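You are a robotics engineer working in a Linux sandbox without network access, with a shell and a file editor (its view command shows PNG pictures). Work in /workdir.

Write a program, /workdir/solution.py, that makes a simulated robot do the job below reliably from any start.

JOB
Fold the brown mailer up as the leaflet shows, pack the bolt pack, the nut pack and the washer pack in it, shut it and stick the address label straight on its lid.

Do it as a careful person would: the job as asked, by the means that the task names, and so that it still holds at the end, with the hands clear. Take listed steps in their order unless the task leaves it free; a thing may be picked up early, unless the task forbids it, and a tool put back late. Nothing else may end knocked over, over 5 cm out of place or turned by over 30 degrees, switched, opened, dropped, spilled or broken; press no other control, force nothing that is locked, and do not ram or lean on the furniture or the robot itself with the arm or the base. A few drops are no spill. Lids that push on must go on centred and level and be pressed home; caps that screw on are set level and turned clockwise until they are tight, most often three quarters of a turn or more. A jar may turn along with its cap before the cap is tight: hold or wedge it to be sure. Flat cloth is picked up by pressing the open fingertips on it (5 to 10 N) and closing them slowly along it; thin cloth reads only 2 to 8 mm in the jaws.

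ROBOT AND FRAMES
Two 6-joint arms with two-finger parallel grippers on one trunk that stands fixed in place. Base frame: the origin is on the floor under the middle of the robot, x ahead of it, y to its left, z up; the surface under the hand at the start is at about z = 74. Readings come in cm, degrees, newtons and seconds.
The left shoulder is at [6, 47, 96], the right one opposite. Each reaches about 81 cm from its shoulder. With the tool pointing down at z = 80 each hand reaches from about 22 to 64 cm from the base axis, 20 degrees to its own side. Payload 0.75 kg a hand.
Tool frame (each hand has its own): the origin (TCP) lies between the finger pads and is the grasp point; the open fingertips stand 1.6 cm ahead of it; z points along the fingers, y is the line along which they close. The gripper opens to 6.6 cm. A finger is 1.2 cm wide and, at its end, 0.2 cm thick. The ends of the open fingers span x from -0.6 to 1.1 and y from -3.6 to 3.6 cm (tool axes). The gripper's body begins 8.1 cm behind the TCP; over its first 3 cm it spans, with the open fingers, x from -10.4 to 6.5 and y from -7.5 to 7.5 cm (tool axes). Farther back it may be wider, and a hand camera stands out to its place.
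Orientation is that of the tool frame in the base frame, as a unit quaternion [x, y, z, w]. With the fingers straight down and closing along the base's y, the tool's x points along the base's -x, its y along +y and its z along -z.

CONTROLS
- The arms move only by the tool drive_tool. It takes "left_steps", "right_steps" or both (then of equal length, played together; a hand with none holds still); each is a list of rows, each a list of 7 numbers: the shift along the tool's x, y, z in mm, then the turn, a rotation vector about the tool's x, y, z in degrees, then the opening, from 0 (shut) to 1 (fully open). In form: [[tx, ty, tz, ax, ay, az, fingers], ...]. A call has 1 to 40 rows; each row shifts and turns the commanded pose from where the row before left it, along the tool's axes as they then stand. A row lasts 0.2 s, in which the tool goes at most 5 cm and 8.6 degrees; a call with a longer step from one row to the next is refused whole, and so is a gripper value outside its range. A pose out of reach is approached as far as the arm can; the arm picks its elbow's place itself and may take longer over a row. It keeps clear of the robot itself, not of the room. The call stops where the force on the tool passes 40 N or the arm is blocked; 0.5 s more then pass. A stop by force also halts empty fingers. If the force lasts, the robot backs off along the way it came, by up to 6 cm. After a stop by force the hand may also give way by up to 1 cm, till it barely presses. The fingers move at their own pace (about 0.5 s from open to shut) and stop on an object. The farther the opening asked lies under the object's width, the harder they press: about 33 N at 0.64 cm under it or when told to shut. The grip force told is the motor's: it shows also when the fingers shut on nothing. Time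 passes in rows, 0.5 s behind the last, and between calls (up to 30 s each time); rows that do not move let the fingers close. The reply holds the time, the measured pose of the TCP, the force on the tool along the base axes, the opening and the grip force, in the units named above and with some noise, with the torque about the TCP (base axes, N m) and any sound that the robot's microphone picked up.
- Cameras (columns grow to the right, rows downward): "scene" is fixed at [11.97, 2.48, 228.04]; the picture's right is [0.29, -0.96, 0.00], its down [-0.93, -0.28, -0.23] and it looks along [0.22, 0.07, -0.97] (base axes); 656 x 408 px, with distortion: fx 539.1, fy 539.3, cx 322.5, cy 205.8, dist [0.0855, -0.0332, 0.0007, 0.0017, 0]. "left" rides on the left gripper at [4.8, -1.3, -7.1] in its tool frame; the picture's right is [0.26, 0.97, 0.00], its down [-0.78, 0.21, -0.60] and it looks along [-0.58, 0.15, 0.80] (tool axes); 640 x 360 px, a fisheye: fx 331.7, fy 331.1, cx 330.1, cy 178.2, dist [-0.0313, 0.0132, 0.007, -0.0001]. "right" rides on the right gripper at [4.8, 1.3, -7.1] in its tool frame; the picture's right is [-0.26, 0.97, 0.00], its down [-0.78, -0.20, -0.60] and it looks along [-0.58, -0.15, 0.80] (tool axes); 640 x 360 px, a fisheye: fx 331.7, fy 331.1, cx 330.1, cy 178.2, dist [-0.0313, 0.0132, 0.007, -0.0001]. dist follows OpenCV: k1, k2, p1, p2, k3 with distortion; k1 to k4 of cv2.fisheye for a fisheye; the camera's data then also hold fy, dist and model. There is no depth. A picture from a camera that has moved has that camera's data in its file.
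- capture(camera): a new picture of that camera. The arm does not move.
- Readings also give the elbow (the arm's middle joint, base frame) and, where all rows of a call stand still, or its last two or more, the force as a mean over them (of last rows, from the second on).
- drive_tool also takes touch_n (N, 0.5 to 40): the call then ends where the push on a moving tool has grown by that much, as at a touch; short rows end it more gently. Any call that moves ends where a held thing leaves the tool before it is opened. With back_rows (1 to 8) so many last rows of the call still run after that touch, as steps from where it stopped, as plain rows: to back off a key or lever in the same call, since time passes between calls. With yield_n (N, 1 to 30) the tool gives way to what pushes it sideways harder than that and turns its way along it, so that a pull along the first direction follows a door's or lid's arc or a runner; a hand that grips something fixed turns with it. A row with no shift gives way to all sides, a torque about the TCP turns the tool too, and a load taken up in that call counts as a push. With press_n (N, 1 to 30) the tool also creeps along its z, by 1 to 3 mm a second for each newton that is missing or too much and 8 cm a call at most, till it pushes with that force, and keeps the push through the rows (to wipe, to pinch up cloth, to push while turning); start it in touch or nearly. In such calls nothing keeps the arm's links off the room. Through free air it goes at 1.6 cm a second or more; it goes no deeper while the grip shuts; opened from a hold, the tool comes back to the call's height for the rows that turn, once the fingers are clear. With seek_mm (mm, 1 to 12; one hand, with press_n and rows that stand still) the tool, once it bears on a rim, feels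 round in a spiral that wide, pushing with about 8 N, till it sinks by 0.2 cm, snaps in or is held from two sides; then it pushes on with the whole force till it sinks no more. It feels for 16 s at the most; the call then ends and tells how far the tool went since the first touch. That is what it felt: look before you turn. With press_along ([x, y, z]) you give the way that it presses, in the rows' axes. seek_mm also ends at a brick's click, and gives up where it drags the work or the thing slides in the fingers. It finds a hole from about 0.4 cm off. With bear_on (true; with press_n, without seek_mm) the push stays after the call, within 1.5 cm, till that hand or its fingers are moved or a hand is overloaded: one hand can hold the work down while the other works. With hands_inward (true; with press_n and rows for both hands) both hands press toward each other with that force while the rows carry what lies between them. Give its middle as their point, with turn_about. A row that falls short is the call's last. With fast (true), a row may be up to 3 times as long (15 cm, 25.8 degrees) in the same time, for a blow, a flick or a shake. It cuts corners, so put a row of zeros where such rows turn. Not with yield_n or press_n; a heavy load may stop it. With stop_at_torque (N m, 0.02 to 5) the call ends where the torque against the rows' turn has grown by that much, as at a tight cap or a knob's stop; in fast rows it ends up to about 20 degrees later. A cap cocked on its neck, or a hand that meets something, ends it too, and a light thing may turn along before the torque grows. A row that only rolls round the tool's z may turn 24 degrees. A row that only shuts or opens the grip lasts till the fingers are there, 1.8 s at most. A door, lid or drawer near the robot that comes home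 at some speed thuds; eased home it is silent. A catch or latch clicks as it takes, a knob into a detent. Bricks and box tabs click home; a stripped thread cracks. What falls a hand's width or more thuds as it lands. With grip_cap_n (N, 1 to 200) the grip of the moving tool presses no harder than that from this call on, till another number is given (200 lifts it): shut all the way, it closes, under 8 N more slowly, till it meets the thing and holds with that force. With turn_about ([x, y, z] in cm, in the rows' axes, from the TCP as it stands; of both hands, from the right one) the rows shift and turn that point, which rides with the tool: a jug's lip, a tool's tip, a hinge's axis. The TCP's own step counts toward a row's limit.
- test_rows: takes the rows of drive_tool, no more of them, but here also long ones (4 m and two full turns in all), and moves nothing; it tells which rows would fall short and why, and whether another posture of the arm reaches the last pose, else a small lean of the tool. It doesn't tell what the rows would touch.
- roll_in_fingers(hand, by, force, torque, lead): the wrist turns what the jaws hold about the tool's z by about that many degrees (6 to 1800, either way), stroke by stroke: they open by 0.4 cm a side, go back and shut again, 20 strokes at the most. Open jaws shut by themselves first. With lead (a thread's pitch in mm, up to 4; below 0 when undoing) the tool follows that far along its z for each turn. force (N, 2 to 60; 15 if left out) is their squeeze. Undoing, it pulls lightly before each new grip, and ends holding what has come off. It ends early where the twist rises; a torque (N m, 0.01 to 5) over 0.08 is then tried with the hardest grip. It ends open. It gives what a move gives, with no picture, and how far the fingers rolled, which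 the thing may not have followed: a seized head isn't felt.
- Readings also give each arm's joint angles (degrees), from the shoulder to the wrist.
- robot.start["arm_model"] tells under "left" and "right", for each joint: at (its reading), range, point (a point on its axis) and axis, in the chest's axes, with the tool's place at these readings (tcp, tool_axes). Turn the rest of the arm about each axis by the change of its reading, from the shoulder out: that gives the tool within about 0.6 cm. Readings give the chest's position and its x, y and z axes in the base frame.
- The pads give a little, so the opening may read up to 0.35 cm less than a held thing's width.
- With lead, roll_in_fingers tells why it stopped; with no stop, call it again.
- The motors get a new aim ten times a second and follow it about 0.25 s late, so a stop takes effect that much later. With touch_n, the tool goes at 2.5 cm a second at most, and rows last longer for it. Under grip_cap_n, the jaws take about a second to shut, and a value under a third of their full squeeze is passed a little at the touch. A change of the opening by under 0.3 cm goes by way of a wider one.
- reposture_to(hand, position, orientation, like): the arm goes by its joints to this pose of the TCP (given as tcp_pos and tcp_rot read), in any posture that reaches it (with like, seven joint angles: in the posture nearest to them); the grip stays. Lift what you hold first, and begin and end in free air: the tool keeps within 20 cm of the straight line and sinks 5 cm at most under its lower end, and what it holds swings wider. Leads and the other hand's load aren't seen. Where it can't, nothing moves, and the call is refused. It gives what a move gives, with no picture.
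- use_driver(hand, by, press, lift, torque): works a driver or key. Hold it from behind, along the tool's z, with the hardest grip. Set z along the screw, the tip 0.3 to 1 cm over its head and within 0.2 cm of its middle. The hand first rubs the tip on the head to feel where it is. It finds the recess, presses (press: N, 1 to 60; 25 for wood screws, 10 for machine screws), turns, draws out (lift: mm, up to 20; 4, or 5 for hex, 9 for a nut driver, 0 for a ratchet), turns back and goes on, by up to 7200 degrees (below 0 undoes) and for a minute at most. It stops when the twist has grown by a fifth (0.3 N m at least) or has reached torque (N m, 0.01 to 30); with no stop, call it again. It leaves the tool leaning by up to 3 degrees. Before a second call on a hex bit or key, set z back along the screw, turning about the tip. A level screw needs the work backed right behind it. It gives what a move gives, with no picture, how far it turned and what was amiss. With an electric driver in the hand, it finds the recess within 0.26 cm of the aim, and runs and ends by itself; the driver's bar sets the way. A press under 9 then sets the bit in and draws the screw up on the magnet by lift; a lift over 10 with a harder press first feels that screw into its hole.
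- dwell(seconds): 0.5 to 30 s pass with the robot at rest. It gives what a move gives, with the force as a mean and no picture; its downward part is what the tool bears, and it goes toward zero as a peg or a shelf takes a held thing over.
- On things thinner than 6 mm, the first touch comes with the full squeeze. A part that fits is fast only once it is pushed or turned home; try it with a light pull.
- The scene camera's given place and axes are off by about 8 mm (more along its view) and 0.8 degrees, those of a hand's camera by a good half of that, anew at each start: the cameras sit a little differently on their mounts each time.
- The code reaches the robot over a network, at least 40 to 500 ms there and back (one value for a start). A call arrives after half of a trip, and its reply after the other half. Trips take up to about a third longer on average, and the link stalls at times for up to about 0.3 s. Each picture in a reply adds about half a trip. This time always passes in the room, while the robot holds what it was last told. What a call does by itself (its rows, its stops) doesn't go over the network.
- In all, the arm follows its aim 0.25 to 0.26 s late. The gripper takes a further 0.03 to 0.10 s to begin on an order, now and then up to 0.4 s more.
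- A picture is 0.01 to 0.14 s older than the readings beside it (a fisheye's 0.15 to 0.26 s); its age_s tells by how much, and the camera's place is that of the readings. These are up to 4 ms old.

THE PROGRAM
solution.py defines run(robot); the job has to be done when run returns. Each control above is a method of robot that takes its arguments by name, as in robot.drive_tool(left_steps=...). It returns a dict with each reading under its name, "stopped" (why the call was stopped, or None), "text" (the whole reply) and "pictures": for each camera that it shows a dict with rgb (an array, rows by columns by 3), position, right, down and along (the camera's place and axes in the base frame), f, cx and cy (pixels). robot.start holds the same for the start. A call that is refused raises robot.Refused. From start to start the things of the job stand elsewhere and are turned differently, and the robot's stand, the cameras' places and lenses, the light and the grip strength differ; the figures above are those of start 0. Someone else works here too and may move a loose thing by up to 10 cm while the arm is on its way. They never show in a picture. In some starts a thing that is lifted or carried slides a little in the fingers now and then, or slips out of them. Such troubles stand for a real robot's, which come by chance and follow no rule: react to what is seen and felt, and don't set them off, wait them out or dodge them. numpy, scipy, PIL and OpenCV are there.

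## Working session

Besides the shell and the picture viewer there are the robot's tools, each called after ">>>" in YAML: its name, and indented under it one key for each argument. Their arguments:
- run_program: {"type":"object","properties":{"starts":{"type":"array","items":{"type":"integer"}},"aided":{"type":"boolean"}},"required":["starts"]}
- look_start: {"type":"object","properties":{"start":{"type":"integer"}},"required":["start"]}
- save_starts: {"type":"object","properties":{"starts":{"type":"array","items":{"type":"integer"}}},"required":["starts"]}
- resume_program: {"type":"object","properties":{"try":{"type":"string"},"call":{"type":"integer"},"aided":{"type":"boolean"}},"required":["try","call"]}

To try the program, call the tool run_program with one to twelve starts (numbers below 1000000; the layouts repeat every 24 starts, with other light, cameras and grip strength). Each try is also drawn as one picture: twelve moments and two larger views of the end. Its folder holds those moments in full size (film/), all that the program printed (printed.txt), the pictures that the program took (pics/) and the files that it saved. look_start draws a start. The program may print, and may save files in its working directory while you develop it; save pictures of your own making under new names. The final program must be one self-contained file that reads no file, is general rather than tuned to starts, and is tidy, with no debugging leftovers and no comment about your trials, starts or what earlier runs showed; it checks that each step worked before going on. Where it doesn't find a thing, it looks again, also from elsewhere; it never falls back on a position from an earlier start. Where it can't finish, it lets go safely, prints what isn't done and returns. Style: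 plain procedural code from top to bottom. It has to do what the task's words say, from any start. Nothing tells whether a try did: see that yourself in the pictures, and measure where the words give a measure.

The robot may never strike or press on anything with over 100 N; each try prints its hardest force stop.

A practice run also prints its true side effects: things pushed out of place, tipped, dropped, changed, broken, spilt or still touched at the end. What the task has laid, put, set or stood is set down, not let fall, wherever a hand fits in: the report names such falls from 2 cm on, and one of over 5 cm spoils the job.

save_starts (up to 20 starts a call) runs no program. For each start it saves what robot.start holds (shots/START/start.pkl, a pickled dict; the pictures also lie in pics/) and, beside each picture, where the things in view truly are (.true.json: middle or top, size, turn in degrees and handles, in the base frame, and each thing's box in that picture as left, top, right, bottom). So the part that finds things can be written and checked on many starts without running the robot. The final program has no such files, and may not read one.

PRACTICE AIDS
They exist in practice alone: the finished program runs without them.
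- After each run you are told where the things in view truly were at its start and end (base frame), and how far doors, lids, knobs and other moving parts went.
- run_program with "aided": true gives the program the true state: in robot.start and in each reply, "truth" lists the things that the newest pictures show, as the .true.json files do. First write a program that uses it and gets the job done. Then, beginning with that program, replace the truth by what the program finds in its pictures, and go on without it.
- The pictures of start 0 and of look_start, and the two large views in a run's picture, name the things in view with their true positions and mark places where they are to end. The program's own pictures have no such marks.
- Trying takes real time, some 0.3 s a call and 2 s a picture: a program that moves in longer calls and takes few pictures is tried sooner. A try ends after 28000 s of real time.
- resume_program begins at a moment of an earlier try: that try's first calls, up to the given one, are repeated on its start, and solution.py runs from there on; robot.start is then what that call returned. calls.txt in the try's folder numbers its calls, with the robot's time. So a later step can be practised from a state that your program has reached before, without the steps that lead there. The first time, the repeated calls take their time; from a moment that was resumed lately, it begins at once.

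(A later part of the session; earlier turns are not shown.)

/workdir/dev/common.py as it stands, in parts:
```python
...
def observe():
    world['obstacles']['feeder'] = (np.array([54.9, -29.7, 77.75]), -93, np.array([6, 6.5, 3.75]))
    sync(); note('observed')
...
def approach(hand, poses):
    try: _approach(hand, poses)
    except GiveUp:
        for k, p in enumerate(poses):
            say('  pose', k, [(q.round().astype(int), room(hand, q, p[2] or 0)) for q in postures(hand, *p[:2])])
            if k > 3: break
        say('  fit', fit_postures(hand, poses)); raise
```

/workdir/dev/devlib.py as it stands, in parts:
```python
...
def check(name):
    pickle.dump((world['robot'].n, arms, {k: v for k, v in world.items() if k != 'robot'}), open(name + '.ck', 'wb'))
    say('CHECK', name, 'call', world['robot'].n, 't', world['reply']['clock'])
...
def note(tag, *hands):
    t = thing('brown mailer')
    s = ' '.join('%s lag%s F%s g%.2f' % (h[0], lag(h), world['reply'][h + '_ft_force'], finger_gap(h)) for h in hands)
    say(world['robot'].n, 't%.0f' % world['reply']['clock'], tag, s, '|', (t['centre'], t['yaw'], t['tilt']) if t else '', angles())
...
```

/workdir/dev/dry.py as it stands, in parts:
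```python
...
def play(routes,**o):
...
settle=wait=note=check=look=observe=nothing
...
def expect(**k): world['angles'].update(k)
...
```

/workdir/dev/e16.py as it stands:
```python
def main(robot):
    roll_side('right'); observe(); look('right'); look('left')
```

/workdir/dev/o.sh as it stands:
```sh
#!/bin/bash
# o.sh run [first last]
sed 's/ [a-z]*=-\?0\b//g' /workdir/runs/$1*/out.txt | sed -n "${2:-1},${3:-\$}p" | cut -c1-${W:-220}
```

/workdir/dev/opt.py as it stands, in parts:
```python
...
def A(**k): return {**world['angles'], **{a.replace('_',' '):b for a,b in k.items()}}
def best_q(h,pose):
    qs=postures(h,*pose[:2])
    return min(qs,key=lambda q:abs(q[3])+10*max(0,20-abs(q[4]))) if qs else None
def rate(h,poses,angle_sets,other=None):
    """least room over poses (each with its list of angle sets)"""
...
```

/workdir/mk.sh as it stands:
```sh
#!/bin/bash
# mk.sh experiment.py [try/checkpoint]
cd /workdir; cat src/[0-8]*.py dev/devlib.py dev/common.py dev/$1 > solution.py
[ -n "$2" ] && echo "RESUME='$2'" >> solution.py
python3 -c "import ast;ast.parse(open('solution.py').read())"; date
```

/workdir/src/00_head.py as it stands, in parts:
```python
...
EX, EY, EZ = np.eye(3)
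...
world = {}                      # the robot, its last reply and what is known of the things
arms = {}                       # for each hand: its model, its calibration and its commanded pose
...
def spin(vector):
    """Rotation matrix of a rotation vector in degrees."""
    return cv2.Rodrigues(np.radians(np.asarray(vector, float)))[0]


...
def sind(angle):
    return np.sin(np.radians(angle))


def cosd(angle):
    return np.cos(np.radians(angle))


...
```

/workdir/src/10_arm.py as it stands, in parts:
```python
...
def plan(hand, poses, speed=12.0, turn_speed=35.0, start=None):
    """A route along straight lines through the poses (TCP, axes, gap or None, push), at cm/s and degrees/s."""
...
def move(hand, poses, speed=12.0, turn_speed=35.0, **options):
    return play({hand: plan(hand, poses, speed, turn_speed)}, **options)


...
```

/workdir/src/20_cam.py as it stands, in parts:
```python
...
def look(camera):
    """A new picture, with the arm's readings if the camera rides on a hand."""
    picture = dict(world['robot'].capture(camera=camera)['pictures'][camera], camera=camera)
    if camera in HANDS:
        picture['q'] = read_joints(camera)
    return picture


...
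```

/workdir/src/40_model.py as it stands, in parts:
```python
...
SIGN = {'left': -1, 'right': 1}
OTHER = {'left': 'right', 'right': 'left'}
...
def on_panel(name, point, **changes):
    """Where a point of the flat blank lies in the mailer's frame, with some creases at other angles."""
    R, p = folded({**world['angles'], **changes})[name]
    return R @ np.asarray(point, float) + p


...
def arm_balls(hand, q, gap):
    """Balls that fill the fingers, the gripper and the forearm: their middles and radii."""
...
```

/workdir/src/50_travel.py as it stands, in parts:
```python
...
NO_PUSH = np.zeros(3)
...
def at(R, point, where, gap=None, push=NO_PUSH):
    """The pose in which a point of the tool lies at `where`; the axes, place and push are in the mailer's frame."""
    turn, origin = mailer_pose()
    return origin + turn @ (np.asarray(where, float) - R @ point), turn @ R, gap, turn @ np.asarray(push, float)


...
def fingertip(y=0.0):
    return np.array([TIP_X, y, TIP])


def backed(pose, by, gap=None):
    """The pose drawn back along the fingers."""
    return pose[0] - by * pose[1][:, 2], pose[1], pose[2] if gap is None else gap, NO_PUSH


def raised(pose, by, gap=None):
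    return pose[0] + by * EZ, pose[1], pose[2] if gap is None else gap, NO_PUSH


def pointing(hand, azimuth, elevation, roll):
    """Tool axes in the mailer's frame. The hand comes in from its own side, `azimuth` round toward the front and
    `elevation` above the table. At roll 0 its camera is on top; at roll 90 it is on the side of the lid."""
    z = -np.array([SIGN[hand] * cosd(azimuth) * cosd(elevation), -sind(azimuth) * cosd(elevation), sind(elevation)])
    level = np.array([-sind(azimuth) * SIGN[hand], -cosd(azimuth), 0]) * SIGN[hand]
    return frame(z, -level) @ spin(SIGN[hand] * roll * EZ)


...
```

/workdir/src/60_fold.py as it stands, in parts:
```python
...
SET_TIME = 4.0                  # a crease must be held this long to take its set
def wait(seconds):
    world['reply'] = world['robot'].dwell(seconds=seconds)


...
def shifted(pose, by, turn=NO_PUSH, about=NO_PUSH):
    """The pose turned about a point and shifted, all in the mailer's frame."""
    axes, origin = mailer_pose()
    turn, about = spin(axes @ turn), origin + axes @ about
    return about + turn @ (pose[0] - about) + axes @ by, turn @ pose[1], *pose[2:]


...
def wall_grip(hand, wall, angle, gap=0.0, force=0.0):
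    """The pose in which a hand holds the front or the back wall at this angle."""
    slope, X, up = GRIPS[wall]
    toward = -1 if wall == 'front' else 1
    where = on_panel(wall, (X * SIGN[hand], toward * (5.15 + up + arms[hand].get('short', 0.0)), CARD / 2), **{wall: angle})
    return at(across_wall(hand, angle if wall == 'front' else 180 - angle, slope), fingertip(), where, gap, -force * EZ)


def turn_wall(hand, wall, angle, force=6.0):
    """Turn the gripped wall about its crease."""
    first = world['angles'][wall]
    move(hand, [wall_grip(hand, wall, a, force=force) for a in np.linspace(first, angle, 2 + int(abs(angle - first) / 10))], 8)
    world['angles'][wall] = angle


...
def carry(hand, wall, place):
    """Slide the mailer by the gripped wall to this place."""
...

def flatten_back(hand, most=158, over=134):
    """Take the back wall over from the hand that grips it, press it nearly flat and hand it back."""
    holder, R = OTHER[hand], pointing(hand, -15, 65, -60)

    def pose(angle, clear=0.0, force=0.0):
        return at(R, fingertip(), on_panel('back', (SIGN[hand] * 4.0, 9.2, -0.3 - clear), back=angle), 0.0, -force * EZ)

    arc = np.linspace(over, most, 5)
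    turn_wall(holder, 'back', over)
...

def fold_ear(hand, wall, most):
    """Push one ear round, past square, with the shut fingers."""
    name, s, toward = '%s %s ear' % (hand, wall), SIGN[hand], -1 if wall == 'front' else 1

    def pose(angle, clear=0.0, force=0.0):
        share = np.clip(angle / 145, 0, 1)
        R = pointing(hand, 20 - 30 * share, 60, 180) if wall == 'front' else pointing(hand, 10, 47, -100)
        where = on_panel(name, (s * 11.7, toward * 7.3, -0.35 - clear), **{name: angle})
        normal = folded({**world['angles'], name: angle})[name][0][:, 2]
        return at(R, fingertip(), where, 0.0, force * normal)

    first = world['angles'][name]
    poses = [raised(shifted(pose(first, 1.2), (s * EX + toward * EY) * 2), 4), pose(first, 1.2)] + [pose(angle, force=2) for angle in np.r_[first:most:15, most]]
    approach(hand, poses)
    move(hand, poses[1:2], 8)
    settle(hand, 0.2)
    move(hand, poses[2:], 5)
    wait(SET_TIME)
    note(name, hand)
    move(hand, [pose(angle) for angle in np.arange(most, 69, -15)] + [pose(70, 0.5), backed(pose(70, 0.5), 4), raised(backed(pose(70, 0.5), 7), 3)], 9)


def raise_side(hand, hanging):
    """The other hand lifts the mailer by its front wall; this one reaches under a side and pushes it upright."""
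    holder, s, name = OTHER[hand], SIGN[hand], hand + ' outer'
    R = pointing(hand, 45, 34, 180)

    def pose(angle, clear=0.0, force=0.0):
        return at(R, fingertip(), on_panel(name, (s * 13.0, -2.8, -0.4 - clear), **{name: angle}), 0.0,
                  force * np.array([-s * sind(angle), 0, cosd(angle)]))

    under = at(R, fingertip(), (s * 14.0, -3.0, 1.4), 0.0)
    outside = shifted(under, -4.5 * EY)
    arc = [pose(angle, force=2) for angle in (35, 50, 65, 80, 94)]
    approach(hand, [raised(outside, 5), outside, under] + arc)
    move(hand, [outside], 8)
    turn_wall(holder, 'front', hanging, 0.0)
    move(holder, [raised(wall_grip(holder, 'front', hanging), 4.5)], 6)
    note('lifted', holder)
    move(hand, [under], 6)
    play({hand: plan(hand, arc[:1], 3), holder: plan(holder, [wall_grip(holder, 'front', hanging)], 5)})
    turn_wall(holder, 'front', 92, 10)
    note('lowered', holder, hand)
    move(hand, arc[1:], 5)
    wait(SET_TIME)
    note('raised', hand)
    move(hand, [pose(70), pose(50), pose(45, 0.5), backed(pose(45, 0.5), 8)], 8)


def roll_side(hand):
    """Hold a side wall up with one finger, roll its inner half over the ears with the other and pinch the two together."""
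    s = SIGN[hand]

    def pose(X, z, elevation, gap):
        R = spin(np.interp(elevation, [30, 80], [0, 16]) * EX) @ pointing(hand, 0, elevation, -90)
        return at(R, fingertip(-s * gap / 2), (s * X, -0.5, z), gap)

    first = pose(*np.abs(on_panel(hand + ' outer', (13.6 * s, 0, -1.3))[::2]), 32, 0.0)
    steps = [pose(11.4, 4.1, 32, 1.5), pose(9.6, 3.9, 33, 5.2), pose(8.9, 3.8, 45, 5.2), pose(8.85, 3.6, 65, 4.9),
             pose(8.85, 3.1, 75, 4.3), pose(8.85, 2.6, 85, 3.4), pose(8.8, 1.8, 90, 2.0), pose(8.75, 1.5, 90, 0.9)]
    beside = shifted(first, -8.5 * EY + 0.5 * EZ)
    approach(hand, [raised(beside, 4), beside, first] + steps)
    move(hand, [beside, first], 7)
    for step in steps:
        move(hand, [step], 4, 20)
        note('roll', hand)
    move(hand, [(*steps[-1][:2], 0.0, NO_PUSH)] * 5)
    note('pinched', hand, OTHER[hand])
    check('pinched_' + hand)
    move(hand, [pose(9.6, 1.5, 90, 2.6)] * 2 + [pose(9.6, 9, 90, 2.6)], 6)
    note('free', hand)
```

```bash
cd /workdir; python3 - <<'E'
s=open('src/60_fold.py').read()
a=s.index('def flatten_back'); b=s.index('def fold_ear')
s=s[:a]+'''def flatten_front(hand, most=160):
    """Press the front wall nearly flat on the floor, so that it springs back no farther than upright."""
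    R, first = pointing(hand, 55, 60, 180), world['angles']['front']

    def pose(angle, clear=0.0, force=0.0):
        return at(R, fingertip(), on_panel('front', (SIGN[hand] * 2.0, -9.2, -0.4 - clear), front=angle), 0.0,
                  force * np.array([0, sind(angle), cosd(angle)]))

    start = shifted(pose(first), -2.2 * EY)
    arc = [pose(angle, force=3) for angle in np.r_[first:most:15, most]]
    approach(hand, [raised(start, 5), start] + arc)
    move(hand, [start], 8)
    settle(hand, 0.2)
    move(hand, arc, 5)
    wait(SET_TIME)
    note('flat', hand, OTHER[hand])
    move(hand, [pose(angle) for angle in np.arange(most, 79, -16)] + [pose(80, 0.6), raised(pose(80, 1.0), 5)], 7)


'''+s[b:]
s=s.replace("(s * 11.7, toward * 7.3, -0.35 - clear)","(s * 11.9, toward * 6.8, -0.35 - clear)")
a=s.index('def raise_side'); b=s.index('def roll_side')
s=s[:a]+'''def raise_side(hand, wall):
    """The other hand tilts the mailer by the wall that it holds; this one reaches under a side and pushes it upright."""
    holder, s, name = OTHER[hand], SIGN[hand], hand + ' outer'
    R = pointing(hand, 45, 34, 180)

    def pose(angle, clear=0.0, force=0.0):
        return at(R, fingertip(), on_panel(name, (s * 13.0, -2.8, -0.4 - clear), **{name: angle}), 0.0,
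                  force * np.array([-s * sind(angle), 0, cosd(angle)]))

    under = at(R, fingertip(), (s * 14.0, -3.6, 1.2), 0.0)
    outside = shifted(under, -3.9 * EY)
    arc = [pose(angle, force=2) for angle in (35, 50, 65, 80, 94)]
    approach(hand, [raised(outside, 5), outside, under] + arc)
    move(hand, [outside], 8)
    move(holder, [shifted(wall_grip(holder, wall, 90), NO_PUSH, -9 * s * EY, -8.58 * s * EX)], 6, 10)
    note('lifted', holder)
    move(hand, [under], 6)
    play({hand: plan(hand, arc[:1], 3), holder: plan(holder, [wall_grip(holder, wall, 90, force=12)], 5, 10)})
    note('lowered', holder, hand)
    move(hand, arc[1:], 5)
    wait(SET_TIME)
    note('raised', hand)
    move(hand, [pose(70), pose(50), pose(45, 0.5), backed(pose(45, 0.5), 8)], 8)


'''+s[b:]
open('src/60_fold.py','w').write(s)
E
cat > dev/e17.py <<'E'
def main(robot):
    observe(); carry('left', 'back', np.array([43.5, 5.5, -90.])); turn_wall('left', 'back', 89, 10); observe()
    flatten_front('right'); expect(front=92); observe(); check('flat')
    fold_ear('right', 'front', 145); expect(**{'right front ear': 85}); observe(); check('ear1')
    fold_ear('right', 'back', 145); expect(**{'right back ear': 85}); observe(); check('ears')
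    raise_side('right', 'back'); expect(**{'right outer': 50}); observe(); check('side')
    roll_side('right'); observe(); look('right')
E
sed 's/^def main(robot):/def main(robot):\n    arms["left"].update(short=0, opening=0); arms["left"]["aim"]=best_q("left", wall_grip("left","back",83))/' dev/e17.py > dev/tmp.py; python3 dev/dry.py tmp.py 43 "dict(front=70,back=83)"; ./mk.sh e17.py 027_start20/back
```

```text
l carry carry 6 [  21   50   86   74   55 -117] q4min 51 flap -2.2 left wing -1.9 lid -1.5 back -0.3 left back ear 0.0
l turn_wall turn_wall 4 [  22   48   90   78   51 -126] q4min 51 left wing -0.5 left back ear -0.3 back 0.0 lid 0.6
r fold_ear fold_ear 12 [ 45  49  74  36  45 -78] q4min 16 right wing -1.0 lid 0.2 right front ear 0.7
r fold_ear fold_ear 14 [ 39  27  96  33  40 -68] q4min 31 right wing -1.0 lid 0.2
r swing_to fold_ear 8 [ 29  45  79  56  40 -11] q4min 39 FEEDER 1.3
r fold_ear fold_ear 4 [ 32  49  81  63  35 -17] q4min 34 FEEDER 1.3
r fold_ear fold_ear 12 [ 41  50  80  62  29 -10] q4min 28 right wing 0.3 right back ear 0.5
r fold_ear fold_ear 14 [ 32  30 100  62  35 -16] q4min 28 right wing 0.3 right back ear 0.5
r raise_side raise_side 4 [ 56  37 127  14 -40  -5] q4min 34 FEEDER 1.2
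l raise_side raise_side 5 [  20   50   92   88   58 -137] q4min 52 left back ear 0.1 left wing 0.1 back 0.5
r raise_side raise_side 4 [ 51  39 122   8 -36  -3] q4min 36 FEEDER 1.2
l raise_side raise_side 5 [  22   48   91   79   51 -127] q4min 50 left wing -0.1 left back ear 0.1 back 0.3
r swing_to roll_side 8 [ 37  30 119 104  44 -55] q4min 44 FEEDER 1.2
r roll_side roll_side 10 [ 30  45 100  93  47 -48] q4min 44 right inner 0.5 FEEDER 0.6
r roll_side roll_side 4 [ 32  44  98  92  46 -43] q4min 45 right inner -0.9 FEEDER 1.1
r roll_side roll_side 4 [ 35  43  94  89  43 -37] q4min 42 right inner -0.4 right top 0.4
r roll_side roll_side 4 [ 40  41  90  68  33 -17] q4min 32 right inner -1.1 right top 0.2
r roll_side roll_side 6 [48 42 82 17 32 33] q4min 29 right inner -0.9 right top 0.5
r roll_side roll_side 3 [52 45 76 -2 39 51] q4min 33 lid 0.5 flap 0.7
r roll_side roll_side 3 [ 54  49  67 -13  51  61] q4min 42 flap -0.6 lid 0.3
r roll_side roll_side 2 [ 55  52  63 -16  56  63] q4min 53 flap -0.9 lid -0.4 right wing 0.1
r roll_side roll_side 1 [ 55  52  65 -16  55  63] q4min 55 flap -0.7 lid -0.6 right wing 0.0 right front ear 0.6
r roll_side roll_side 5 [ 55  52  65 -16  55  63] q4min 55 flap -0.7 lid -0.6 right wing 0.0 right front ear 0.2
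r roll_side roll_side 9 [ 55  45  62 -14  64  60] q4min 55 flap -0.7 lid -0.6 right wing 0.0 right top 0.7 right outer 0.7
time 78.2
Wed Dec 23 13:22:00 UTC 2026
```

```bash
cd /workdir; cat > dev/a4.py <<'E'
exec(open('/workdir/dev/opt.py').read())
world['place'][:]=[43,5,-90]
world['angles'].update(front=92,back=90); arms['left']['short']=0
ql=best_q('left',wall_grip('left','back',90)); print(ql)
res=[]; name='right front ear'
for az0,az1 in ((20,-10),(20,5),(30,15),(20,20),(0,0),(30,-20)):
    for el in (45,60,70,80):
      for roll in (-100,-60,-30,0,90,140,180):
        angs=(0,45,90,120,148)
        poses=[at(pointing('right',az0+(az1-az0)*a/148,el,roll),fingertip(),on_panel(name,(11.9,-6.8,-0.35),**{name:a}),0.0) for a in angs]
        r,q=rate('right',poses,[[A(right_front_ear=a)] for a in angs],(ql,0))
        if q is None: continue
        c,rr=arm_balls('right',best_q('right',poses[0]),0); m,y,hf=world['obstacles']['trunk']; tr=np.min(np.linalg.norm(np.maximum(np.abs(c-m)-hf,0),axis=1)-rr)
        res.append((r[0],az0,az1,el,roll,r,best_q('right',poses[0]).round(),q.round(),round(tr,1)))
for r in sorted(res,key=lambda t:-t[0])[:14]: print(r)
E
python3 dev/a4.py
```

```text
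[  22.98   47.25   91.71   79.78   49.98 -127.93]
(0.4, 0, 0, 45, -60, (0.4, 'feeder@0'), array([ 38.,  38., 108.,  86.,  34.,  -8.]), array([42., 46., 90., 74., 33., 11.]), np.float64(15.7))
(0.1, 0, 0, 60, -60, (0.1, 'right front ear@4'), array([ 43.,  37., 101.,  47.,  30.,  34.]), array([46., 46., 81., 36., 36., 49.]), np.float64(15.8))
(0.0, 20, -10, 45, 90, (0.0, 'right front ear@4'), array([ 45.,  35., 116., -55., -22., -56.]), array([  41.,   48.,   85., -114.,  -42.,  -19.]), np.float64(7.5))
(-0.0, 30, -20, 60, 140, (-0.0, 'right front ear@4'), array([ 50.,  33., 108.,  27.,  11., -75.]), array([  44.,   51.,   71.,   36.,   51., -127.]), np.float64(11.0))
(-0.1, 20, -10, 45, 140, (-0.1, 'right wing@3'), array([ 45.,  34., 116., -56., -21.,  -5.]), array([  41.,   48.,   84., -114.,  -42.,   31.]), np.float64(11.3))
(-0.1, 20, -10, 60, 90, (-0.1, 'right front ear@4'), array([  47.,   34.,  107.,   44.,   16., -153.]), array([  45.,   48.,   77.,   37.,   43., -170.]), np.float64(9.0))
(-0.1, 20, 5, 45, -100, (-0.1, 'right front ear@4'), array([ 44.,  35., 116., -57., -22., 116.]), array([  43.,   45.,   93., -101.,  -29.,  150.]), np.float64(12.0))
(-0.1, 0, 0, 60, 90, (-0.1, 'right front ear@4'), array([  43.,   36.,  101., -132.,  -30.,    4.]), array([  46.,   46.,   82., -144.,  -35.,   19.]), np.float64(10.6))
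(-0.1, 30, -20, 80, 140, (-0.1, 'right front ear@3'), array([ 51.,  39.,  88.,   2.,  43., -50.]), array([  51.,   55.,   57.,   10.,   63., -103.]), np.float64(12.6))
(-0.2, 20, -10, 80, 90, (-0.2, 'right wing@3'), array([  51.,   39.,   89.,    5.,   43., -112.]), array([  51.,   53.,   60.,    9.,   60., -143.]), np.float64(10.9))
(-0.2, 20, -10, 80, 140, (-0.2, 'right front ear@3'), array([ 51.,  39.,  88.,   5.,  43., -62.]), array([ 51.,  54.,  59.,   9.,  60., -93.]), np.float64(13.0))
(-0.2, 20, 5, 60, -60, (-0.2, 'right front ear@4'), array([ 47.,  34., 107.,  45.,  16.,  56.]), array([47., 45., 83., 35., 32., 55.]), np.float64(13.0))
(-0.2, 20, 5, 60, 90, (-0.2, 'right front ear@4'), array([  47.,   34.,  107.,   44.,   16., -153.]), array([  47.,   45.,   84.,   35.,   32., -155.]), np.float64(9.0))
(-0.2, 20, 5, 80, 140, (-0.2, 'right front ear@4'), array([ 51.,  39.,  88.,   5.,  43., -62.]), array([ 52.,  53.,  62.,   6.,  57., -76.]), np.float64(13.0))
```

```bash
cd /workdir; sed -i 's/pointing(hand, 20 - 30 \* share, 60, 180)/pointing(hand, 5 - 12 * share, 56, -60)/; s/np.interp(elevation, \[30, 80\], \[0, 16\])/np.interp(elevation, [30, 80], [0, 22])/; s/(s \* X, -0.5, z), gap)/(s * X, -0.7, z), gap)/' src/60_fold.py; python3 dev/dry.py tmp.py 43 "dict(front=70,back=83)" | grep "^r"; ./mk.sh e17.py 027_start20/back
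```

```text
r swing_to fold_ear 8 [ 29  45  79  56  40 -11] q4min 39 FEEDER 1.3
r fold_ear fold_ear 4 [ 32  49  81  63  35 -17] q4min 34 FEEDER 1.3
r fold_ear fold_ear 12 [ 41  50  80  62  29 -10] q4min 28 right wing 0.3 right back ear 0.5
r fold_ear fold_ear 14 [ 32  30 100  62  35 -16] q4min 28 right wing 0.3 right back ear 0.5
r raise_side raise_side 4 [ 56  37 127  14 -40  -5] q4min 34 FEEDER 1.2
r raise_side raise_side 4 [ 51  39 122   8 -36  -3] q4min 36 FEEDER 1.2
r swing_to roll_side 8 [ 37  30 119 105  44 -56] q4min 44 FEEDER 1.2
r roll_side roll_side 10 [ 30  45 100  94  47 -49] q4min 44 right inner 0.6 FEEDER 0.6
r roll_side roll_side 4 [ 32  43  98  92  46 -44] q4min 45 right inner -0.9 FEEDER 1.1
r roll_side roll_side 4 [ 35  43  95  90  43 -38] q4min 42 right inner -0.4 right top 0.4
r roll_side roll_side 4 [ 41  40  92  71  31 -20] q4min 30 right inner -1.1 right top 0.2
r roll_side roll_side 6 [49 40 85 12 26 36] q4min 24 right inner -0.9 right top 0.4
r roll_side roll_side 2 [ 57  51  68 -24  51  70] q4min 48 right front ear 0.6
r roll_side roll_side 1 [ 57  50  70 -24  50  71] q4min 50 right front ear 0.5
r roll_side roll_side 5 [ 57  50  70 -24  50  71] q4min 50 right front ear 0.0
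r roll_side roll_side 9 [ 57  43  68 -22  58  66] q4min 50 right outer 0.6 right top 0.6
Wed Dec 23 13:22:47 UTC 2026
```

>>> resume_program:
  try: "027_start20"
  call: 67
  aided: true

```text
start 20: the program ran to its end; ended at 227 s after 43 calls; force stops 0; side effects: sp box back is still touched; sp box left back ear is still touched; picture: runs/032_start20/film.png
truly, at the start (base frame, cm): brown mailer middle [40.9, -0.7, 74.1], turned -88.0 degrees; bolt pack middle [57.6, 14.9, 75.0], turned 19.0 degrees; brown mailer inside top [41.3, -0.7, 74.3], turned -88.0 degrees; nut pack middle [45.2, 23.0, 74.9], turned 88.0 degrees; washer pack middle [64.6, 41.4, 74.9], turned 117.0 degrees; address label middle [50.4, -29.4, 81.5], turned -93.0 degrees; brown mailer right front ear middle [33.7, -11.4, 74.1], turned to -0.0 degrees (shut 90.0, open 0.0); brown mailer front wall middle [33.3, -0.9, 74.1], turned to 0.0 degrees (shut 90.0, open 0.0); brown mailer left front ear middle [33.1, 9.5, 74.1], turned to -0.0 degrees (shut 90.0, open 0.0); brown mailer right outer wall middle [41.2, -11.8, 74.1], turned to -0.0 degrees (shut 90.0, open 0.0); brown mailer left inner wall middle [40.4, 16.0, 74.1], turned to 0.0 degrees (shut 90.0, open 0.0); brown mailer left wall top middle [40.5, 13.2, 74.1], turned to -0.0 degrees (shut 90.0, open 0.0); brown mailer right wall top middle [41.3, -14.6, 74.1], turned to -0.0 degrees (shut 90.0, open 0.0); brown mailer left outer wall middle [40.6, 10.4, 74.1], turned to -0.0 degrees (shut 90.0, open 0.0); brown mailer right inner wall middle [41.3, -17.4, 74.1], turned to 0.0 degrees (shut 90.0, open 0.0); brown mailer right back ear middle [48.7, -11.0, 74.1], turned to 0.0 degrees (shut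 90.0, open 0.0)
truly, at the end (base frame, cm): brown mailer middle [44.3, 4.9, 74.3], turned -90.0 degrees; bolt pack middle [57.7, 18.6, 75.0], turned -1.0 degrees; brown mailer inside top [44.7, 4.9, 74.5], turned -90.0 degrees; nut pack middle [45.4, 27.2, 74.9], turned 89.0 degrees; washer pack middle [64.6, 41.4, 74.9], turned 117.0 degrees; address label middle [50.4, -29.4, 81.5], turned -93.0 degrees; brown mailer left back ear middle [49.4, 15.4, 76.5], turned to 0.1 degrees (shut 90.0, open 0.0); brown mailer right inner wall middle [44.3, -4.5, 80.3], turned to 60.0 degrees (shut 90.0, open 0.0); brown mailer right lid wing middle [49.3, -4.1, 84.6], turned to -1.4 degrees (shut 90.0, open 0.0); brown mailer left outer wall middle [44.3, 16.0, 74.2], turned to 1.6 degrees (shut 90.0, open 0.0); brown mailer right wall top middle [44.3, -6.6, 78.9], turned to 39.9 degrees (shut 90.0, open 0.0); brown mailer left lid wing middle [49.2, 14.4, 84.2], turned to 0.1 degrees (shut 90.0, open 0.0); brown mailer right front ear middle [41.0, -3.5, 77.2], turned to 83.2 degrees (shut 90.0, open 0.0); brown mailer left wall top middle [44.3, 18.9, 74.2], turned to 1.2 degrees (shut 90.0, open 0.0); brown mailer right outer wall middle [44.3, -5.2, 76.5], turned to 51.6 degrees (shut 90.0, open 0.0); brown mailer back wall middle [49.4, 5.0, 76.8], turned to 91.5 degrees (shut 90.0, open 0.0)
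truly, parts that move: brown mailer right front ear turns from 90 (shut) to 0 (open) degrees: -0 at the start, -14.2 to 144.2 on the way, 83.2 at the end; brown mailer front wall turns from 90 (shut) to 0 (open) degrees: 0 at the start, 0 to 143.2 on the way, 77.7 at the end; brown mailer left front ear turns from 90 (shut) to 0 (open) degrees: -0 at the start, -14.2 to -0 on the way, -0.6 at the end; brown mailer right outer wall turns from 90 (shut) to 0 (open) degrees: -0 at the start, -0 to 90.7 on the way, 51.6 at the end; brown mailer left inner wall turns from 90 (shut) to 0 (open) degrees: 0 at the start, 0 to 0.9 on the way, 0.9 at the end; brown mailer left wall top turns from 90 (shut) to 0 (open) degrees: -0 at the start, -0.1 to 1.5 on the way, 1.2 at the end; brown mailer right wall top turns from 90 (shut) to 0 (open) degrees: -0 at the start, -0.1 to 76.8 on the way, 39.9 at the end; brown mailer left outer wall turns from 90 (shut) to 0 (open) degrees: -0 at the start, -0 to 2.6 on the way, 1.6 at the end
```

```bash
cd /workdir; dev/o.sh 032
```

```text
67 t135 observed  | ([42.9, 2.5, 74.4], -93.0, 2) fw=70 bw=83 l=-1 lbe=1 low=2
69 t139 observed  | ([43.2, 4.6, 74.3], -90.0, 1) fw=70 bw=90 l=-1 low=1
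75 t152 flat r lag[0.12 0.04 0.44] F[-7.3, -8.1, 9.3] g0.00 l lag[ 0.18  0.54 -0.07] F[5.3, -1.3, 4.6] g0.24 | ([44.0, 4.8, 74.1], -87.0, 0) fw=143 bw=91 l=-1 lfe=-14 lbe=-4 rfe=-14
76 t155 observed  | ([43.8, 4.9, 74.2], -88.0, 0) fw=84 bw=91 l=-1 lfe=-1 lbe=-3 rfe=-1
CHECK flat call 76 t 155.1
81 t167 right front ear r lag[-0.5   0.69  0.06] F[-6.5, -7.7, 2.8] g0.00 | ([43.4, 5.1, 74.2], -91.0, 0) fw=78 bw=90 rfe=144
82 t171 observed  | ([43.4, 5.1, 74.2], -91.0, 0) bw=90 l=-1 lfe=-1 lbe=1 rfe=83
CHECK ear1 call 82 t 170.8
87 t182 right back ear r lag[ 0.3  -0.16  0.01] F[-3.1, -4.3, 2.6] g0.00 | ([43.4, 5.0, 74.2], -90.0, 0) bw=90 rfe=83 rbe=151
88 t186 observed  | ([43.4, 5.0, 74.2], -90.0, 0) bw=90 l=-1 lfe=-1
CHECK ears call 88 t 186.1
91 t191 lifted l lag[-0.12 -0.03  0.08] F[-6.5, 1.6, 5.3] g0.22 | ([43.7, 4.4, 75.1], -90.0, 5) bw=90 l=-1 low=3 lwt=2 liw=1 rfe=83
93 t194 lowered l lag[ 0.63  1.26 -0.11] F[-1.7, 4.2, 7.0] g0.24 r lag[-0.12 -0.16 -0.31] F[-2.0, -4.7, -7.7] g0.00 | ([44.9, 5.2, 74.4], -87.0, 3) bw=93 lbe=-2 low=1 lwt=1 liw=1 rfe=83 row=31
95 t201 raised r lag[-0.19  0.22 -0.11] F[-2.8, -6.4, 2.8] g0.00 | ([44.4, 5.4, 74.2], -91.0, 0) bw=91 lbe=1 low=1 lwt=1 rfe=89 rbe=89 row=88
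96 t203 observed  | ([44.5, 5.3, 74.2], -90.0, 0) bw=91 l=-1 lfe=-1 lbe=1 low=1 lwt=1 liw=1
CHECK side call 96 t 203.4
100 t211 roll r lag[-0.04 -0.26 -0.3 ] F[-1.3, -1.1, -6.1] g1.46 | ([44.5, 5.3, 74.2], -90.0, 0) lbe=1 low=1 lwt=1 rfe=83 rbe=88 rlw=-1 row=69 rwt=1
101 t213 roll r lag[ 0.35 -0.77 -0.5 ] F[-1.6, -4.4, -6.4] g5.16 | ([44.4, 5.3, 74.3], -90.0, 1) lbe=1 low=1 lwt=1 rfe=90 rbe=90 rlw=-1 row=91 rwt=14 riw=10
102 t214 roll r lag[ 0.69 -0.63 -0.12] F[0.4, -2.4, -4.4] g5.16 | ([44.4, 5.3, 74.3], -91.0, 1) lbe=2 low=1 lwt=1 rfe=92 rbe=94 rlw=-1 row=91 rwt=44 riw=11
103 t216 roll r lag[ 0.65 -0.33  0.53] F[-6.1, -8.9, 3.3] g4.97 | ([44.3, 5.4, 74.1], -91.0, 0) lbe=2 low=1 lwt=1 rfe=96 rbe=93 rlw=-1 row=91 rwt=66 riw=12
104 t218 roll r lag[0.44 0.06 0.68] F[-3.8, -6.7, 3.8] g4.29 | ([44.3, 5.3, 74.1], -91.0, 0) lbe=2 low=1 lwt=1 rfe=95 rbe=89 rlw=-1 row=89 rwt=77 riw=26
105 t219 roll r lag[ 1.04 -0.23  1.07] F[-3.0, -6.9, 6.7] g3.43 | ([44.7, 5.1, 74.2], -89.0, 0) lbe=-1 low=1 lwt=1 rfe=89 rbe=89 rlw=-1 row=87 rwt=75 riw=49
106 t220 roll r lag[ 1.8  -0.42  1.85] F[-6.2, -13.6, 11.4] g2.00 | ([45.1, 5.0, 74.2], -86.0, 0) lbe=-4 low=1 lwt=1 rfe=89 rbe=89 rlw=-1 row=88 rwt=73 riw=78
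107 t222 roll r lag[ 1.8  -0.12  2.04] F[8.0, 7.1, 5.6] g1.11 | ([45.1, 5.1, 74.1], -87.0, 0) lbe=-4 low=1 lwt=1 rfe=90 rbe=89 rlw=-1 row=89 rwt=71 riw=103
108 t223 pinched r lag[ 1.71 -0.12  2.  ] F[4.8, 3.3, 6.7] g0.92 l lag[ 0.67  1.21 -0.13] F[0.8, 4.0, 6.9] g0.24 | ([45.1, 5.1, 74.1], -87.0, 0) lbe=-3 low=1 lwt=1 rfe=90 rbe=90 rlw=-1 row=90 rwt=69 riw=111
CHECK pinched_right call 108 t 223.4
109 t227 free r lag[ 0.16 -0.18 -0.23] F[0.8, 0.8, -4.8] g2.62 | ([44.3, 4.9, 74.3], -90.0, 1) low=2 lwt=1 rfe=83 rbe=88 rlw=-1 row=52 rwt=40 riw=60
109 t227 observed  | ([44.3, 4.9, 74.3], -90.0, 1) low=2 lwt=1 rfe=83 rbe=88 rlw=-1 row=52 rwt=40 riw=60
```

```bash
cd /workdir; python3 - <<'E'
s=open('src/60_fold.py').read()
a=s.index('def roll_side')
s=s[:a]+'''def roll_side(hand):
    """Hold a side wall up with one finger, roll its inner half over the ears with the other and pinch the two together."""
    s = SIGN[hand]

    def pose(X, z, elevation, gap, force=0.0):
        R = spin(np.interp(elevation, [30, 80], [0, 22]) * EX) @ pointing(hand, 0, elevation, -90)
        return at(R, fingertip(-s * gap / 2), (s * X, -0.5, z), gap, force * np.array([-0.2 * s, 0, -1]))

    def rolled(top, inner, force):
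        """One fingertip stays on the outer wall and the other on a point of the inner wall."""
        spot = on_panel(hand + ' inner', (s * 17.1, 0, 0), **{hand + ' outer': 90, hand + ' top': top, hand + ' inner': inner})
        across, up = 8.73 - s * spot[0], spot[2] - 2.3
        return pose(8.73, 2.3, np.degrees(np.arctan2(across, up)), np.hypot(across, up), force)

    first = pose(*np.abs(on_panel(hand + ' outer', (11.6 * s, 0, -1.2))[::2]), 30, 0.0)
    steps = [pose(10.3, 2.6, 30, 1.5), pose(9.3, 2.5, 30, 6.0), rolled(60, 10, 2), rolled(85, 10, 4), rolled(95, 25, 5), rolled(95, 45, 6),
             rolled(95, 62, 8), rolled(95, 75, 10), rolled(93, 84, 12)]
    beside = shifted(first, -8.5 * EY + 0.5 * EZ)
    approach(hand, [raised(beside, 4), beside, first] + steps)
    move(hand, [beside, first], 7)
    for step in steps:
        move(hand, [step], 4, 20)
        note('roll', hand)
    move(hand, [(*steps[-1][:2], 0.0, steps[-1][3])] * 5)
    note('pinched', hand, OTHER[hand])
    check('pinched_' + hand)
    move(hand, [pose(9.6, 2.3, 90, 2.6)] * 2 + [pose(9.6, 9, 90, 2.6)], 6)
    note('free', hand)
'''
s=s.replace("arc = [pose(angle, force=3) for angle in np.r_[first:most:15, most]]","arc = [pose(angle, force=np.interp(angle, [120, 150], [3, 12])) for angle in np.r_[first:most:15, most]]")
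s=s.replace("(s * 11.9, toward * 6.8, -0.35 - clear)","(s * 12.0, toward * 6.5, -0.35 - clear)")
open('src/60_fold.py','w').write(s)
E
cat > dev/e17.py <<'E'
def main(robot):
    observe()
    flatten_front('right'); expect(front=92); observe(); check('flat')
    fold_ear('right', 'back', 145); expect(**{'right back ear': 85}); observe(); check('ear1')
    fold_ear('right', 'front', 142); expect(**{'right front ear': 85}); observe(); check('ears')
    flatten_front('right', 93); observe(); check('repush')
    raise_side('right', 'back'); expect(**{'right outer': 50}); observe(); check('side')
    roll_side('right'); observe(); look('right')
E
sed 's/^def main(robot):/def main(robot):\n    arms["left"].update(short=0, opening=0); arms["left"]["aim"]=best_q("left", wall_grip("left","back",90))/' dev/e17.py > dev/tmp.py; python3 dev/dry.py tmp.py 43 "dict(front=70,back=90)" | grep roll
python3 - <<'E'
import pickle
# checkpoint before the flattening, rebuilt by replaying is not needed: resume from 027
E
sed -i "s/^    observe()$/    observe(); carry('left', 'back', np.array([43.5, 5.5, -90.])); turn_wall('left', 'back', 89, 10); observe(); check('carried')/" dev/e17.py; ./mk.sh e17.py 027_start20/back
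```

```text
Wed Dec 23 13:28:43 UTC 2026Traceback (most recent call last):
  File "/workdir/dev/dry.py", line 31, in <module>
    main(None); print('time',world['rows']*.2)
    ~~~~^^^^^^
  File "<string>", line 8, in main
  File "lib", line 985, in raise_side
  File "<string>", line 62, in approach
  File "lib", line 729, in approach
GiveUp: the right hand finds no way to [ 34.6 -14.9  81.3]
```

>>> resume_program:
  try: "027_start20"
  call: 67
  aided: true

```text
start 20: the program ran to its end; ended at 243 s after 51 calls; force stops 0; side effects: sp box back is still touched; sp box left back ear is still touched; sp box right inner is still touched; picture: runs/033_start20/film.png
truly, at the start (base frame, cm): brown mailer middle [40.9, -0.7, 74.1], turned -88.0 degrees; bolt pack middle [57.6, 14.9, 75.0], turned 19.0 degrees; brown mailer inside top [41.3, -0.7, 74.3], turned -88.0 degrees; nut pack middle [45.2, 23.0, 74.9], turned 88.0 degrees; washer pack middle [64.6, 41.4, 74.9], turned 117.0 degrees; address label middle [50.4, -29.4, 81.5], turned -93.0 degrees; brown mailer right front ear middle [33.7, -11.4, 74.1], turned to -0.0 degrees (shut 90.0, open 0.0); brown mailer front wall middle [33.3, -0.9, 74.1], turned to 0.0 degrees (shut 90.0, open 0.0); brown mailer left front ear middle [33.1, 9.5, 74.1], turned to -0.0 degrees (shut 90.0, open 0.0); brown mailer right outer wall middle [41.2, -11.8, 74.1], turned to -0.0 degrees (shut 90.0, open 0.0); brown mailer left inner wall middle [40.4, 16.0, 74.1], turned to 0.0 degrees (shut 90.0, open 0.0); brown mailer left wall top middle [40.5, 13.2, 74.1], turned to -0.0 degrees (shut 90.0, open 0.0); brown mailer right wall top middle [41.3, -14.6, 74.1], turned to -0.0 degrees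 (shut 90.0, open 0.0); brown mailer left outer wall middle [40.6, 10.4, 74.1], turned to -0.0 degrees (shut 90.0, open 0.0); brown mailer right inner wall middle [41.3, -17.4, 74.1], turned to 0.0 degrees (shut 90.0, open 0.0); brown mailer right back ear middle [48.7, -11.0, 74.1], turned to 0.0 degrees (shut 90.0, open 0.0)
truly, at the end (base frame, cm): brown mailer middle [44.7, 5.1, 74.6], turned -90.0 degrees; bolt pack middle [57.7, 18.6, 75.0], turned -1.0 degrees; brown mailer inside top [45.1, 5.2, 74.7], turned -90.0 degrees; nut pack middle [45.8, 28.6, 74.9], turned 91.0 degrees; washer pack middle [64.6, 41.4, 74.9], turned 117.0 degrees; address label middle [50.4, -29.4, 81.5], turned -93.0 degrees; brown mailer left back ear middle [49.6, 15.7, 76.4], turned to 3.9 degrees (shut 90.0, open 0.0); brown mailer right inner wall middle [44.7, -2.0, 82.8], turned to 3.9 degrees (shut 90.0, open 0.0); brown mailer right wall top middle [44.7, -3.1, 80.3], turned to 17.0 degrees (shut 90.0, open 0.0); brown mailer right lid wing middle [49.8, -3.6, 85.1], turned to -1.4 degrees (shut 90.0, open 0.0); brown mailer left outer wall middle [44.6, 16.2, 74.1], turned to 2.8 degrees (shut 90.0, open 0.0); brown mailer left lid wing middle [49.6, 14.9, 84.2], turned to 0.1 degrees (shut 90.0, open 0.0); brown mailer right outer wall middle [44.7, -3.3, 77.5], turned to 90.1 degrees (shut 90.0, open 0.0); brown mailer right front ear middle [41.5, -3.0, 77.5], turned to 89.6 degrees (shut 90.0, open 0.0); brown mailer left wall top middle [44.6, 19.1, 74.2], turned to 0.8 degrees (shut 90.0, open 0.0); brown mailer back wall middle [49.8, 5.3, 77.1], turned to 91.4 degrees (shut 90.0, open 0.0)
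truly, parts that move: brown mailer right front ear turns from 90 (shut) to 0 (open) degrees: -0 at the start, -27.8 to 147.1 on the way, 89.6 at the end; brown mailer front wall turns from 90 (shut) to 0 (open) degrees: 0 at the start, 0 to 148.3 on the way, 86.3 at the end; brown mailer left front ear turns from 90 (shut) to 0 (open) degrees: -0 at the start, -27.8 to -0 on the way, -10.7 at the end; brown mailer right outer wall turns from 90 (shut) to 0 (open) degrees: -0 at the start, -0 to 91.7 on the way, 90.1 at the end; brown mailer left inner wall turns from 90 (shut) to 0 (open) degrees: 0 at the start, 0 to 1.1 on the way, 1.1 at the end; brown mailer left wall top turns from 90 (shut) to 0 (open) degrees: -0 at the start, -0.1 to 2.2 on the way, 0.8 at the end; brown mailer right wall top turns from 90 (shut) to 0 (open) degrees: -0 at the start, -0 to 28.2 on the way, 17 at the end; brown mailer left outer wall turns from 90 (shut) to 0 (open) degrees: -0 at the start, -0 to 2.9 on the way, 2.8 at the end
```

```bash
cd /workdir; dev/o.sh 033
```

```text
67 t135 observed  | ([42.9, 2.5, 74.4], -93.0, 2) fw=70 bw=83 l=-1 lbe=1 low=2
69 t139 observed  | ([43.2, 4.6, 74.3], -90.0, 1) fw=70 bw=90 l=-1 low=2
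CHECK carried call 69 t 138.7
75 t152 flat r lag[ 1.05 -0.57  0.14] F[-5.5, -4.7, 14.7] g0.00 l lag[ 0.22  0.57 -0.05] F[5.2, -1.9, 3.7] g0.27 | ([44.6, 4.6, 74.1], -83.0, 0) fw=148 bw=91 l=-1 lfe=-28 lbe=-9 rfe=-28
76 t156 observed  | ([43.9, 4.9, 74.1], -88.0, 0) fw=87 bw=90 l=-1 lfe=-11 lbe=-3 rfe=-11
CHECK flat call 76 t 155.6
83 t170 right back ear r lag[ 0.23  0.02 -0.02] F[-6.1, -5.6, 3.8] g0.00 | ([43.8, 4.9, 74.2], -88.0, 0) bw=90 lbe=-2 rfe=-11 rbe=154 rlw=-2
84 t174 observed  | ([43.6, 5.0, 74.2], -89.0, 0) bw=90 l=-1 lbe=-2 rlw=-1
CHECK ear1 call 84 t 173.8
88 t185 right front ear r lag[-0.71  0.61  0.23] F[-5.3, -7.0, 2.3] g0.00 | ([43.3, 5.2, 74.2], -91.0, 0) fw=80 bw=90 rfe=147 rbe=89
89 t188 observed  | ([43.3, 5.1, 74.2], -91.0, 0) bw=90 l=-1 lfe=-11 rfe=85 rlw=-1
CHECK ears call 89 t 188.1
94 t199 flat r lag[ 0.57 -0.37 -0.16] F[-6.3, -6.4, 2.4] g0.00 l lag[ 0.06  0.57 -0.08] F[1.5, 0.1, 5.6] g0.24 | ([43.9, 4.8, 74.3], -87.0, 2) fw=93 bw=92 l=-1 lfe=-11 lbe=-4 rfe=85
95 t201 observed  | ([43.6, 4.9, 74.2], -88.0, 0) fw=87 bw=90 l=-1 lfe=-11 lbe=-2 rfe=85
CHECK repush call 95 t 200.7
98 t206 lifted l lag[0.04 0.12 0.12] F[-1.8, 0.1, 4.7] g0.22 | ([44.2, 4.4, 75.4], -88.0, 6) bw=90 lbe=-1 low=3 lwt=2 liw=1 rfe=85
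100 t209 lowered l lag[ 0.66  1.2  -0.12] F[-5.0, 6.7, 9.2] g0.24 r lag[-0.26 -0.37 -0.53] F[-2.9, -3.6, -7.2] g0.00 | ([45.0, 5.0, 74.5], -86.0, 2) bw=88 lbe=-2 low=3 lwt=1 liw=1 rfe=85 row=26
102 t216 raised r lag[-0.23  0.15 -0.07] F[-3.6, -6.9, 3.5] g0.00 | ([44.6, 5.1, 74.4], -89.0, 2) bw=90 lbe=2 low=3 lwt=1 rfe=89 rbe=89 row=87
103 t218 observed  | ([44.8, 5.0, 74.4], -88.0, 2) bw=91 l=-1 lfe=-11 lbe=2 low=3 lwt=1 liw=1
CHECK side call 103 t 218.4
107 t226 roll r lag[ 0.22 -0.41 -0.36] F[-0.2, -3.6, -6.2] g1.49 | ([44.8, 4.9, 74.4], -88.0, 2) bw=91 lbe=1 low=2 lwt=1 rfe=87 rbe=89 row=71 rwt=1
108 t227 roll r lag[ 0.96 -1.98 -1.48] F[-2.5, -9.2, -9.2] g5.91 | ([45.1, 5.1, 75.2], -87.0, 5) bw=92 lbe=2 low=3 lwt=1 rfe=91 rbe=91 row=90
109 t229 roll r lag[ 1.3  -2.2  -1.14] F[-2.2, -12.4, -5.2] g5.32 | ([45.5, 5.9, 74.6], -88.0, 3) lbe=2 low=3 lwt=1 rfe=104 rbe=109 rlw=-2 row=91
110 t230 roll r lag[ 1.75 -2.49 -0.85] F[-0.3, -11.7, -1.2] g4.48 | ([45.5, 6.1, 74.1], -89.0, 0) lbe=4 low=1 lwt=1 rfe=105 rbe=111 rlw=-2 row=91
111 t232 roll r lag[ 1.68 -2.12 -0.38] F[-8.1, -16.5, 7.2] g3.54 | ([45.3, 6.2, 74.1], -90.0, 0) lbe=5 low=1 lwt=1 rfe=102 rbe=108 rlw=-2 row=91
112 t234 roll r lag[ 1.58 -1.94 -0.27] F[-4.8, -15.0, 9.9] g2.73 | ([45.3, 6.2, 74.1], -90.0, 0) lbe=5 low=1 lwt=1 rfe=104 rbe=112 rlw=-2 row=91 rwt=11 riw=2
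113 t236 roll r lag[ 1.48 -1.79  0.02] F[-11.0, -21.7, 16.4] g2.16 | ([45.3, 6.3, 74.1], -90.0, 0) lbe=5 low=1 lwt=1 rfe=106 rbe=121 rlw=-2 row=92 rwt=20 riw=2
114 t236 roll r lag[ 1.3  -1.52 -0.04] F[-6.9, -18.9, 17.2] g1.19 | ([45.3, 6.2, 74.1], -90.0, 0) lbe=5 low=1 lwt=1 rfe=105 rbe=117 rlw=-2 row=92 rwt=26 riw=2
115 t238 roll r lag[ 1.25 -1.48  0.02] F[-2.0, -11.4, 19.3] g1.22 | ([45.3, 6.3, 74.1], -90.0, 0) lbe=5 low=1 lwt=1 rfe=105 rbe=119 rlw=-2 row=92 rwt=28 riw=2
116 t240 pinched r lag[ 0.89 -1.   -0.3 ] F[-0.2, -9.5, 13.7] g0.00 l lag[ 1.27  1.81 -0.18] F[1.4, 6.7, 7.4] g0.24 | ([45.1, 6.2, 74.1], -91.0, 0) lbe=6 low=1 lwt=1 rfe=101 rbe=111 rlw=-2 row=91 rwt=27 riw=2
CHECK pinched_right call 116 t 239.7
117 t242 free r lag[ 0.46 -0.52 -0.41] F[1.1, -0.2, -5.6] g2.62 | ([44.7, 5.1, 74.6], -90.0, 3) lbe=4 low=3 lwt=1 rfe=90 rbe=90 rlw=-1 row=90 rwt=17 riw=4
117 t242 observed  | ([44.7, 5.1, 74.6], -90.0, 3) lbe=4 low=3 lwt=1 rfe=90 rbe=90 rlw=-1 row=90 rwt=17 riw=4
```

```bash
cd /workdir; ls runs/033_start20/film runs/033_start20/pics | head -40; sed -n '14,26p' runs/033_start20/out.txt | sed 's/.*|//' | cut -c1-200
```

```text
runs/033_start20/film:
00_132s.png
01_140s.png
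02_148s.png
03_157s.png
04_166s.png
05_175s.png
06_185s.png
07_199s.png
08_209s.png
09_220s.png
10_234s.png
11_243s.png

runs/033_start20/pics:
156_right.json
156_right.png
 ([43.6, 4.9, 74.2], -88.0, 0) fw=87 bw=90 l=-1 lfe=-11 lbe=-2 llw=0 low=0 lwt=-0 liw=0 rfe=85
CHECK repush call 95 t 200.7
 ([44.2, 4.4, 75.4], -88.0, 6) bw=90 lbe=-1 llw=0 low=3 lwt=2 liw=1 rfe=85 row=0 rwt=0 riw=0
 ([45.0, 5.0, 74.5], -86.0, 2) bw=88 lbe=-2 llw=0 low=3 lwt=1 liw=1 rfe=85 row=26 rwt=0 riw=0
 ([44.6, 5.1, 74.4], -89.0, 2) bw=90 lbe=2 llw=0 low=3 lwt=1 rfe=89 rbe=89 row=87 rwt=0 riw=0
 ([44.8, 5.0, 74.4], -88.0, 2) bw=91 l=-1 lfe=-11 lbe=2 llw=0 low=3 lwt=1 liw=1 rwt=0 riw=0
CHECK side call 103 t 218.4
 ([44.8, 4.9, 74.4], -88.0, 2) bw=91 lbe=1 llw=0 low=2 lwt=1 rfe=87 rbe=89 row=71 rwt=1 riw=0
 ([45.1, 5.1, 75.2], -87.0, 5) bw=92 lbe=2 llw=0 low=3 lwt=1 rfe=91 rbe=91 row=90 rwt=0 riw=0
 ([45.5, 5.9, 74.6], -88.0, 3) lbe=2 llw=0 low=3 lwt=1 rfe=104 rbe=109 rlw=-2 row=91 rwt=0 riw=0
 ([45.5, 6.1, 74.1], -89.0, 0) lbe=4 llw=0 low=1 lwt=1 rfe=105 rbe=111 rlw=-2 row=91 rwt=0 riw=0
 ([45.3, 6.2, 74.1], -90.0, 0) lbe=5 llw=0 low=1 lwt=1 rfe=102 rbe=108 rlw=-2 row=91 rwt=0 riw=0
 ([45.3, 6.2, 74.1], -90.0, 0) lbe=5 llw=0 low=1 lwt=1 rfe=104 rbe=112 rlw=-2 row=91 rwt=11 riw=2
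```

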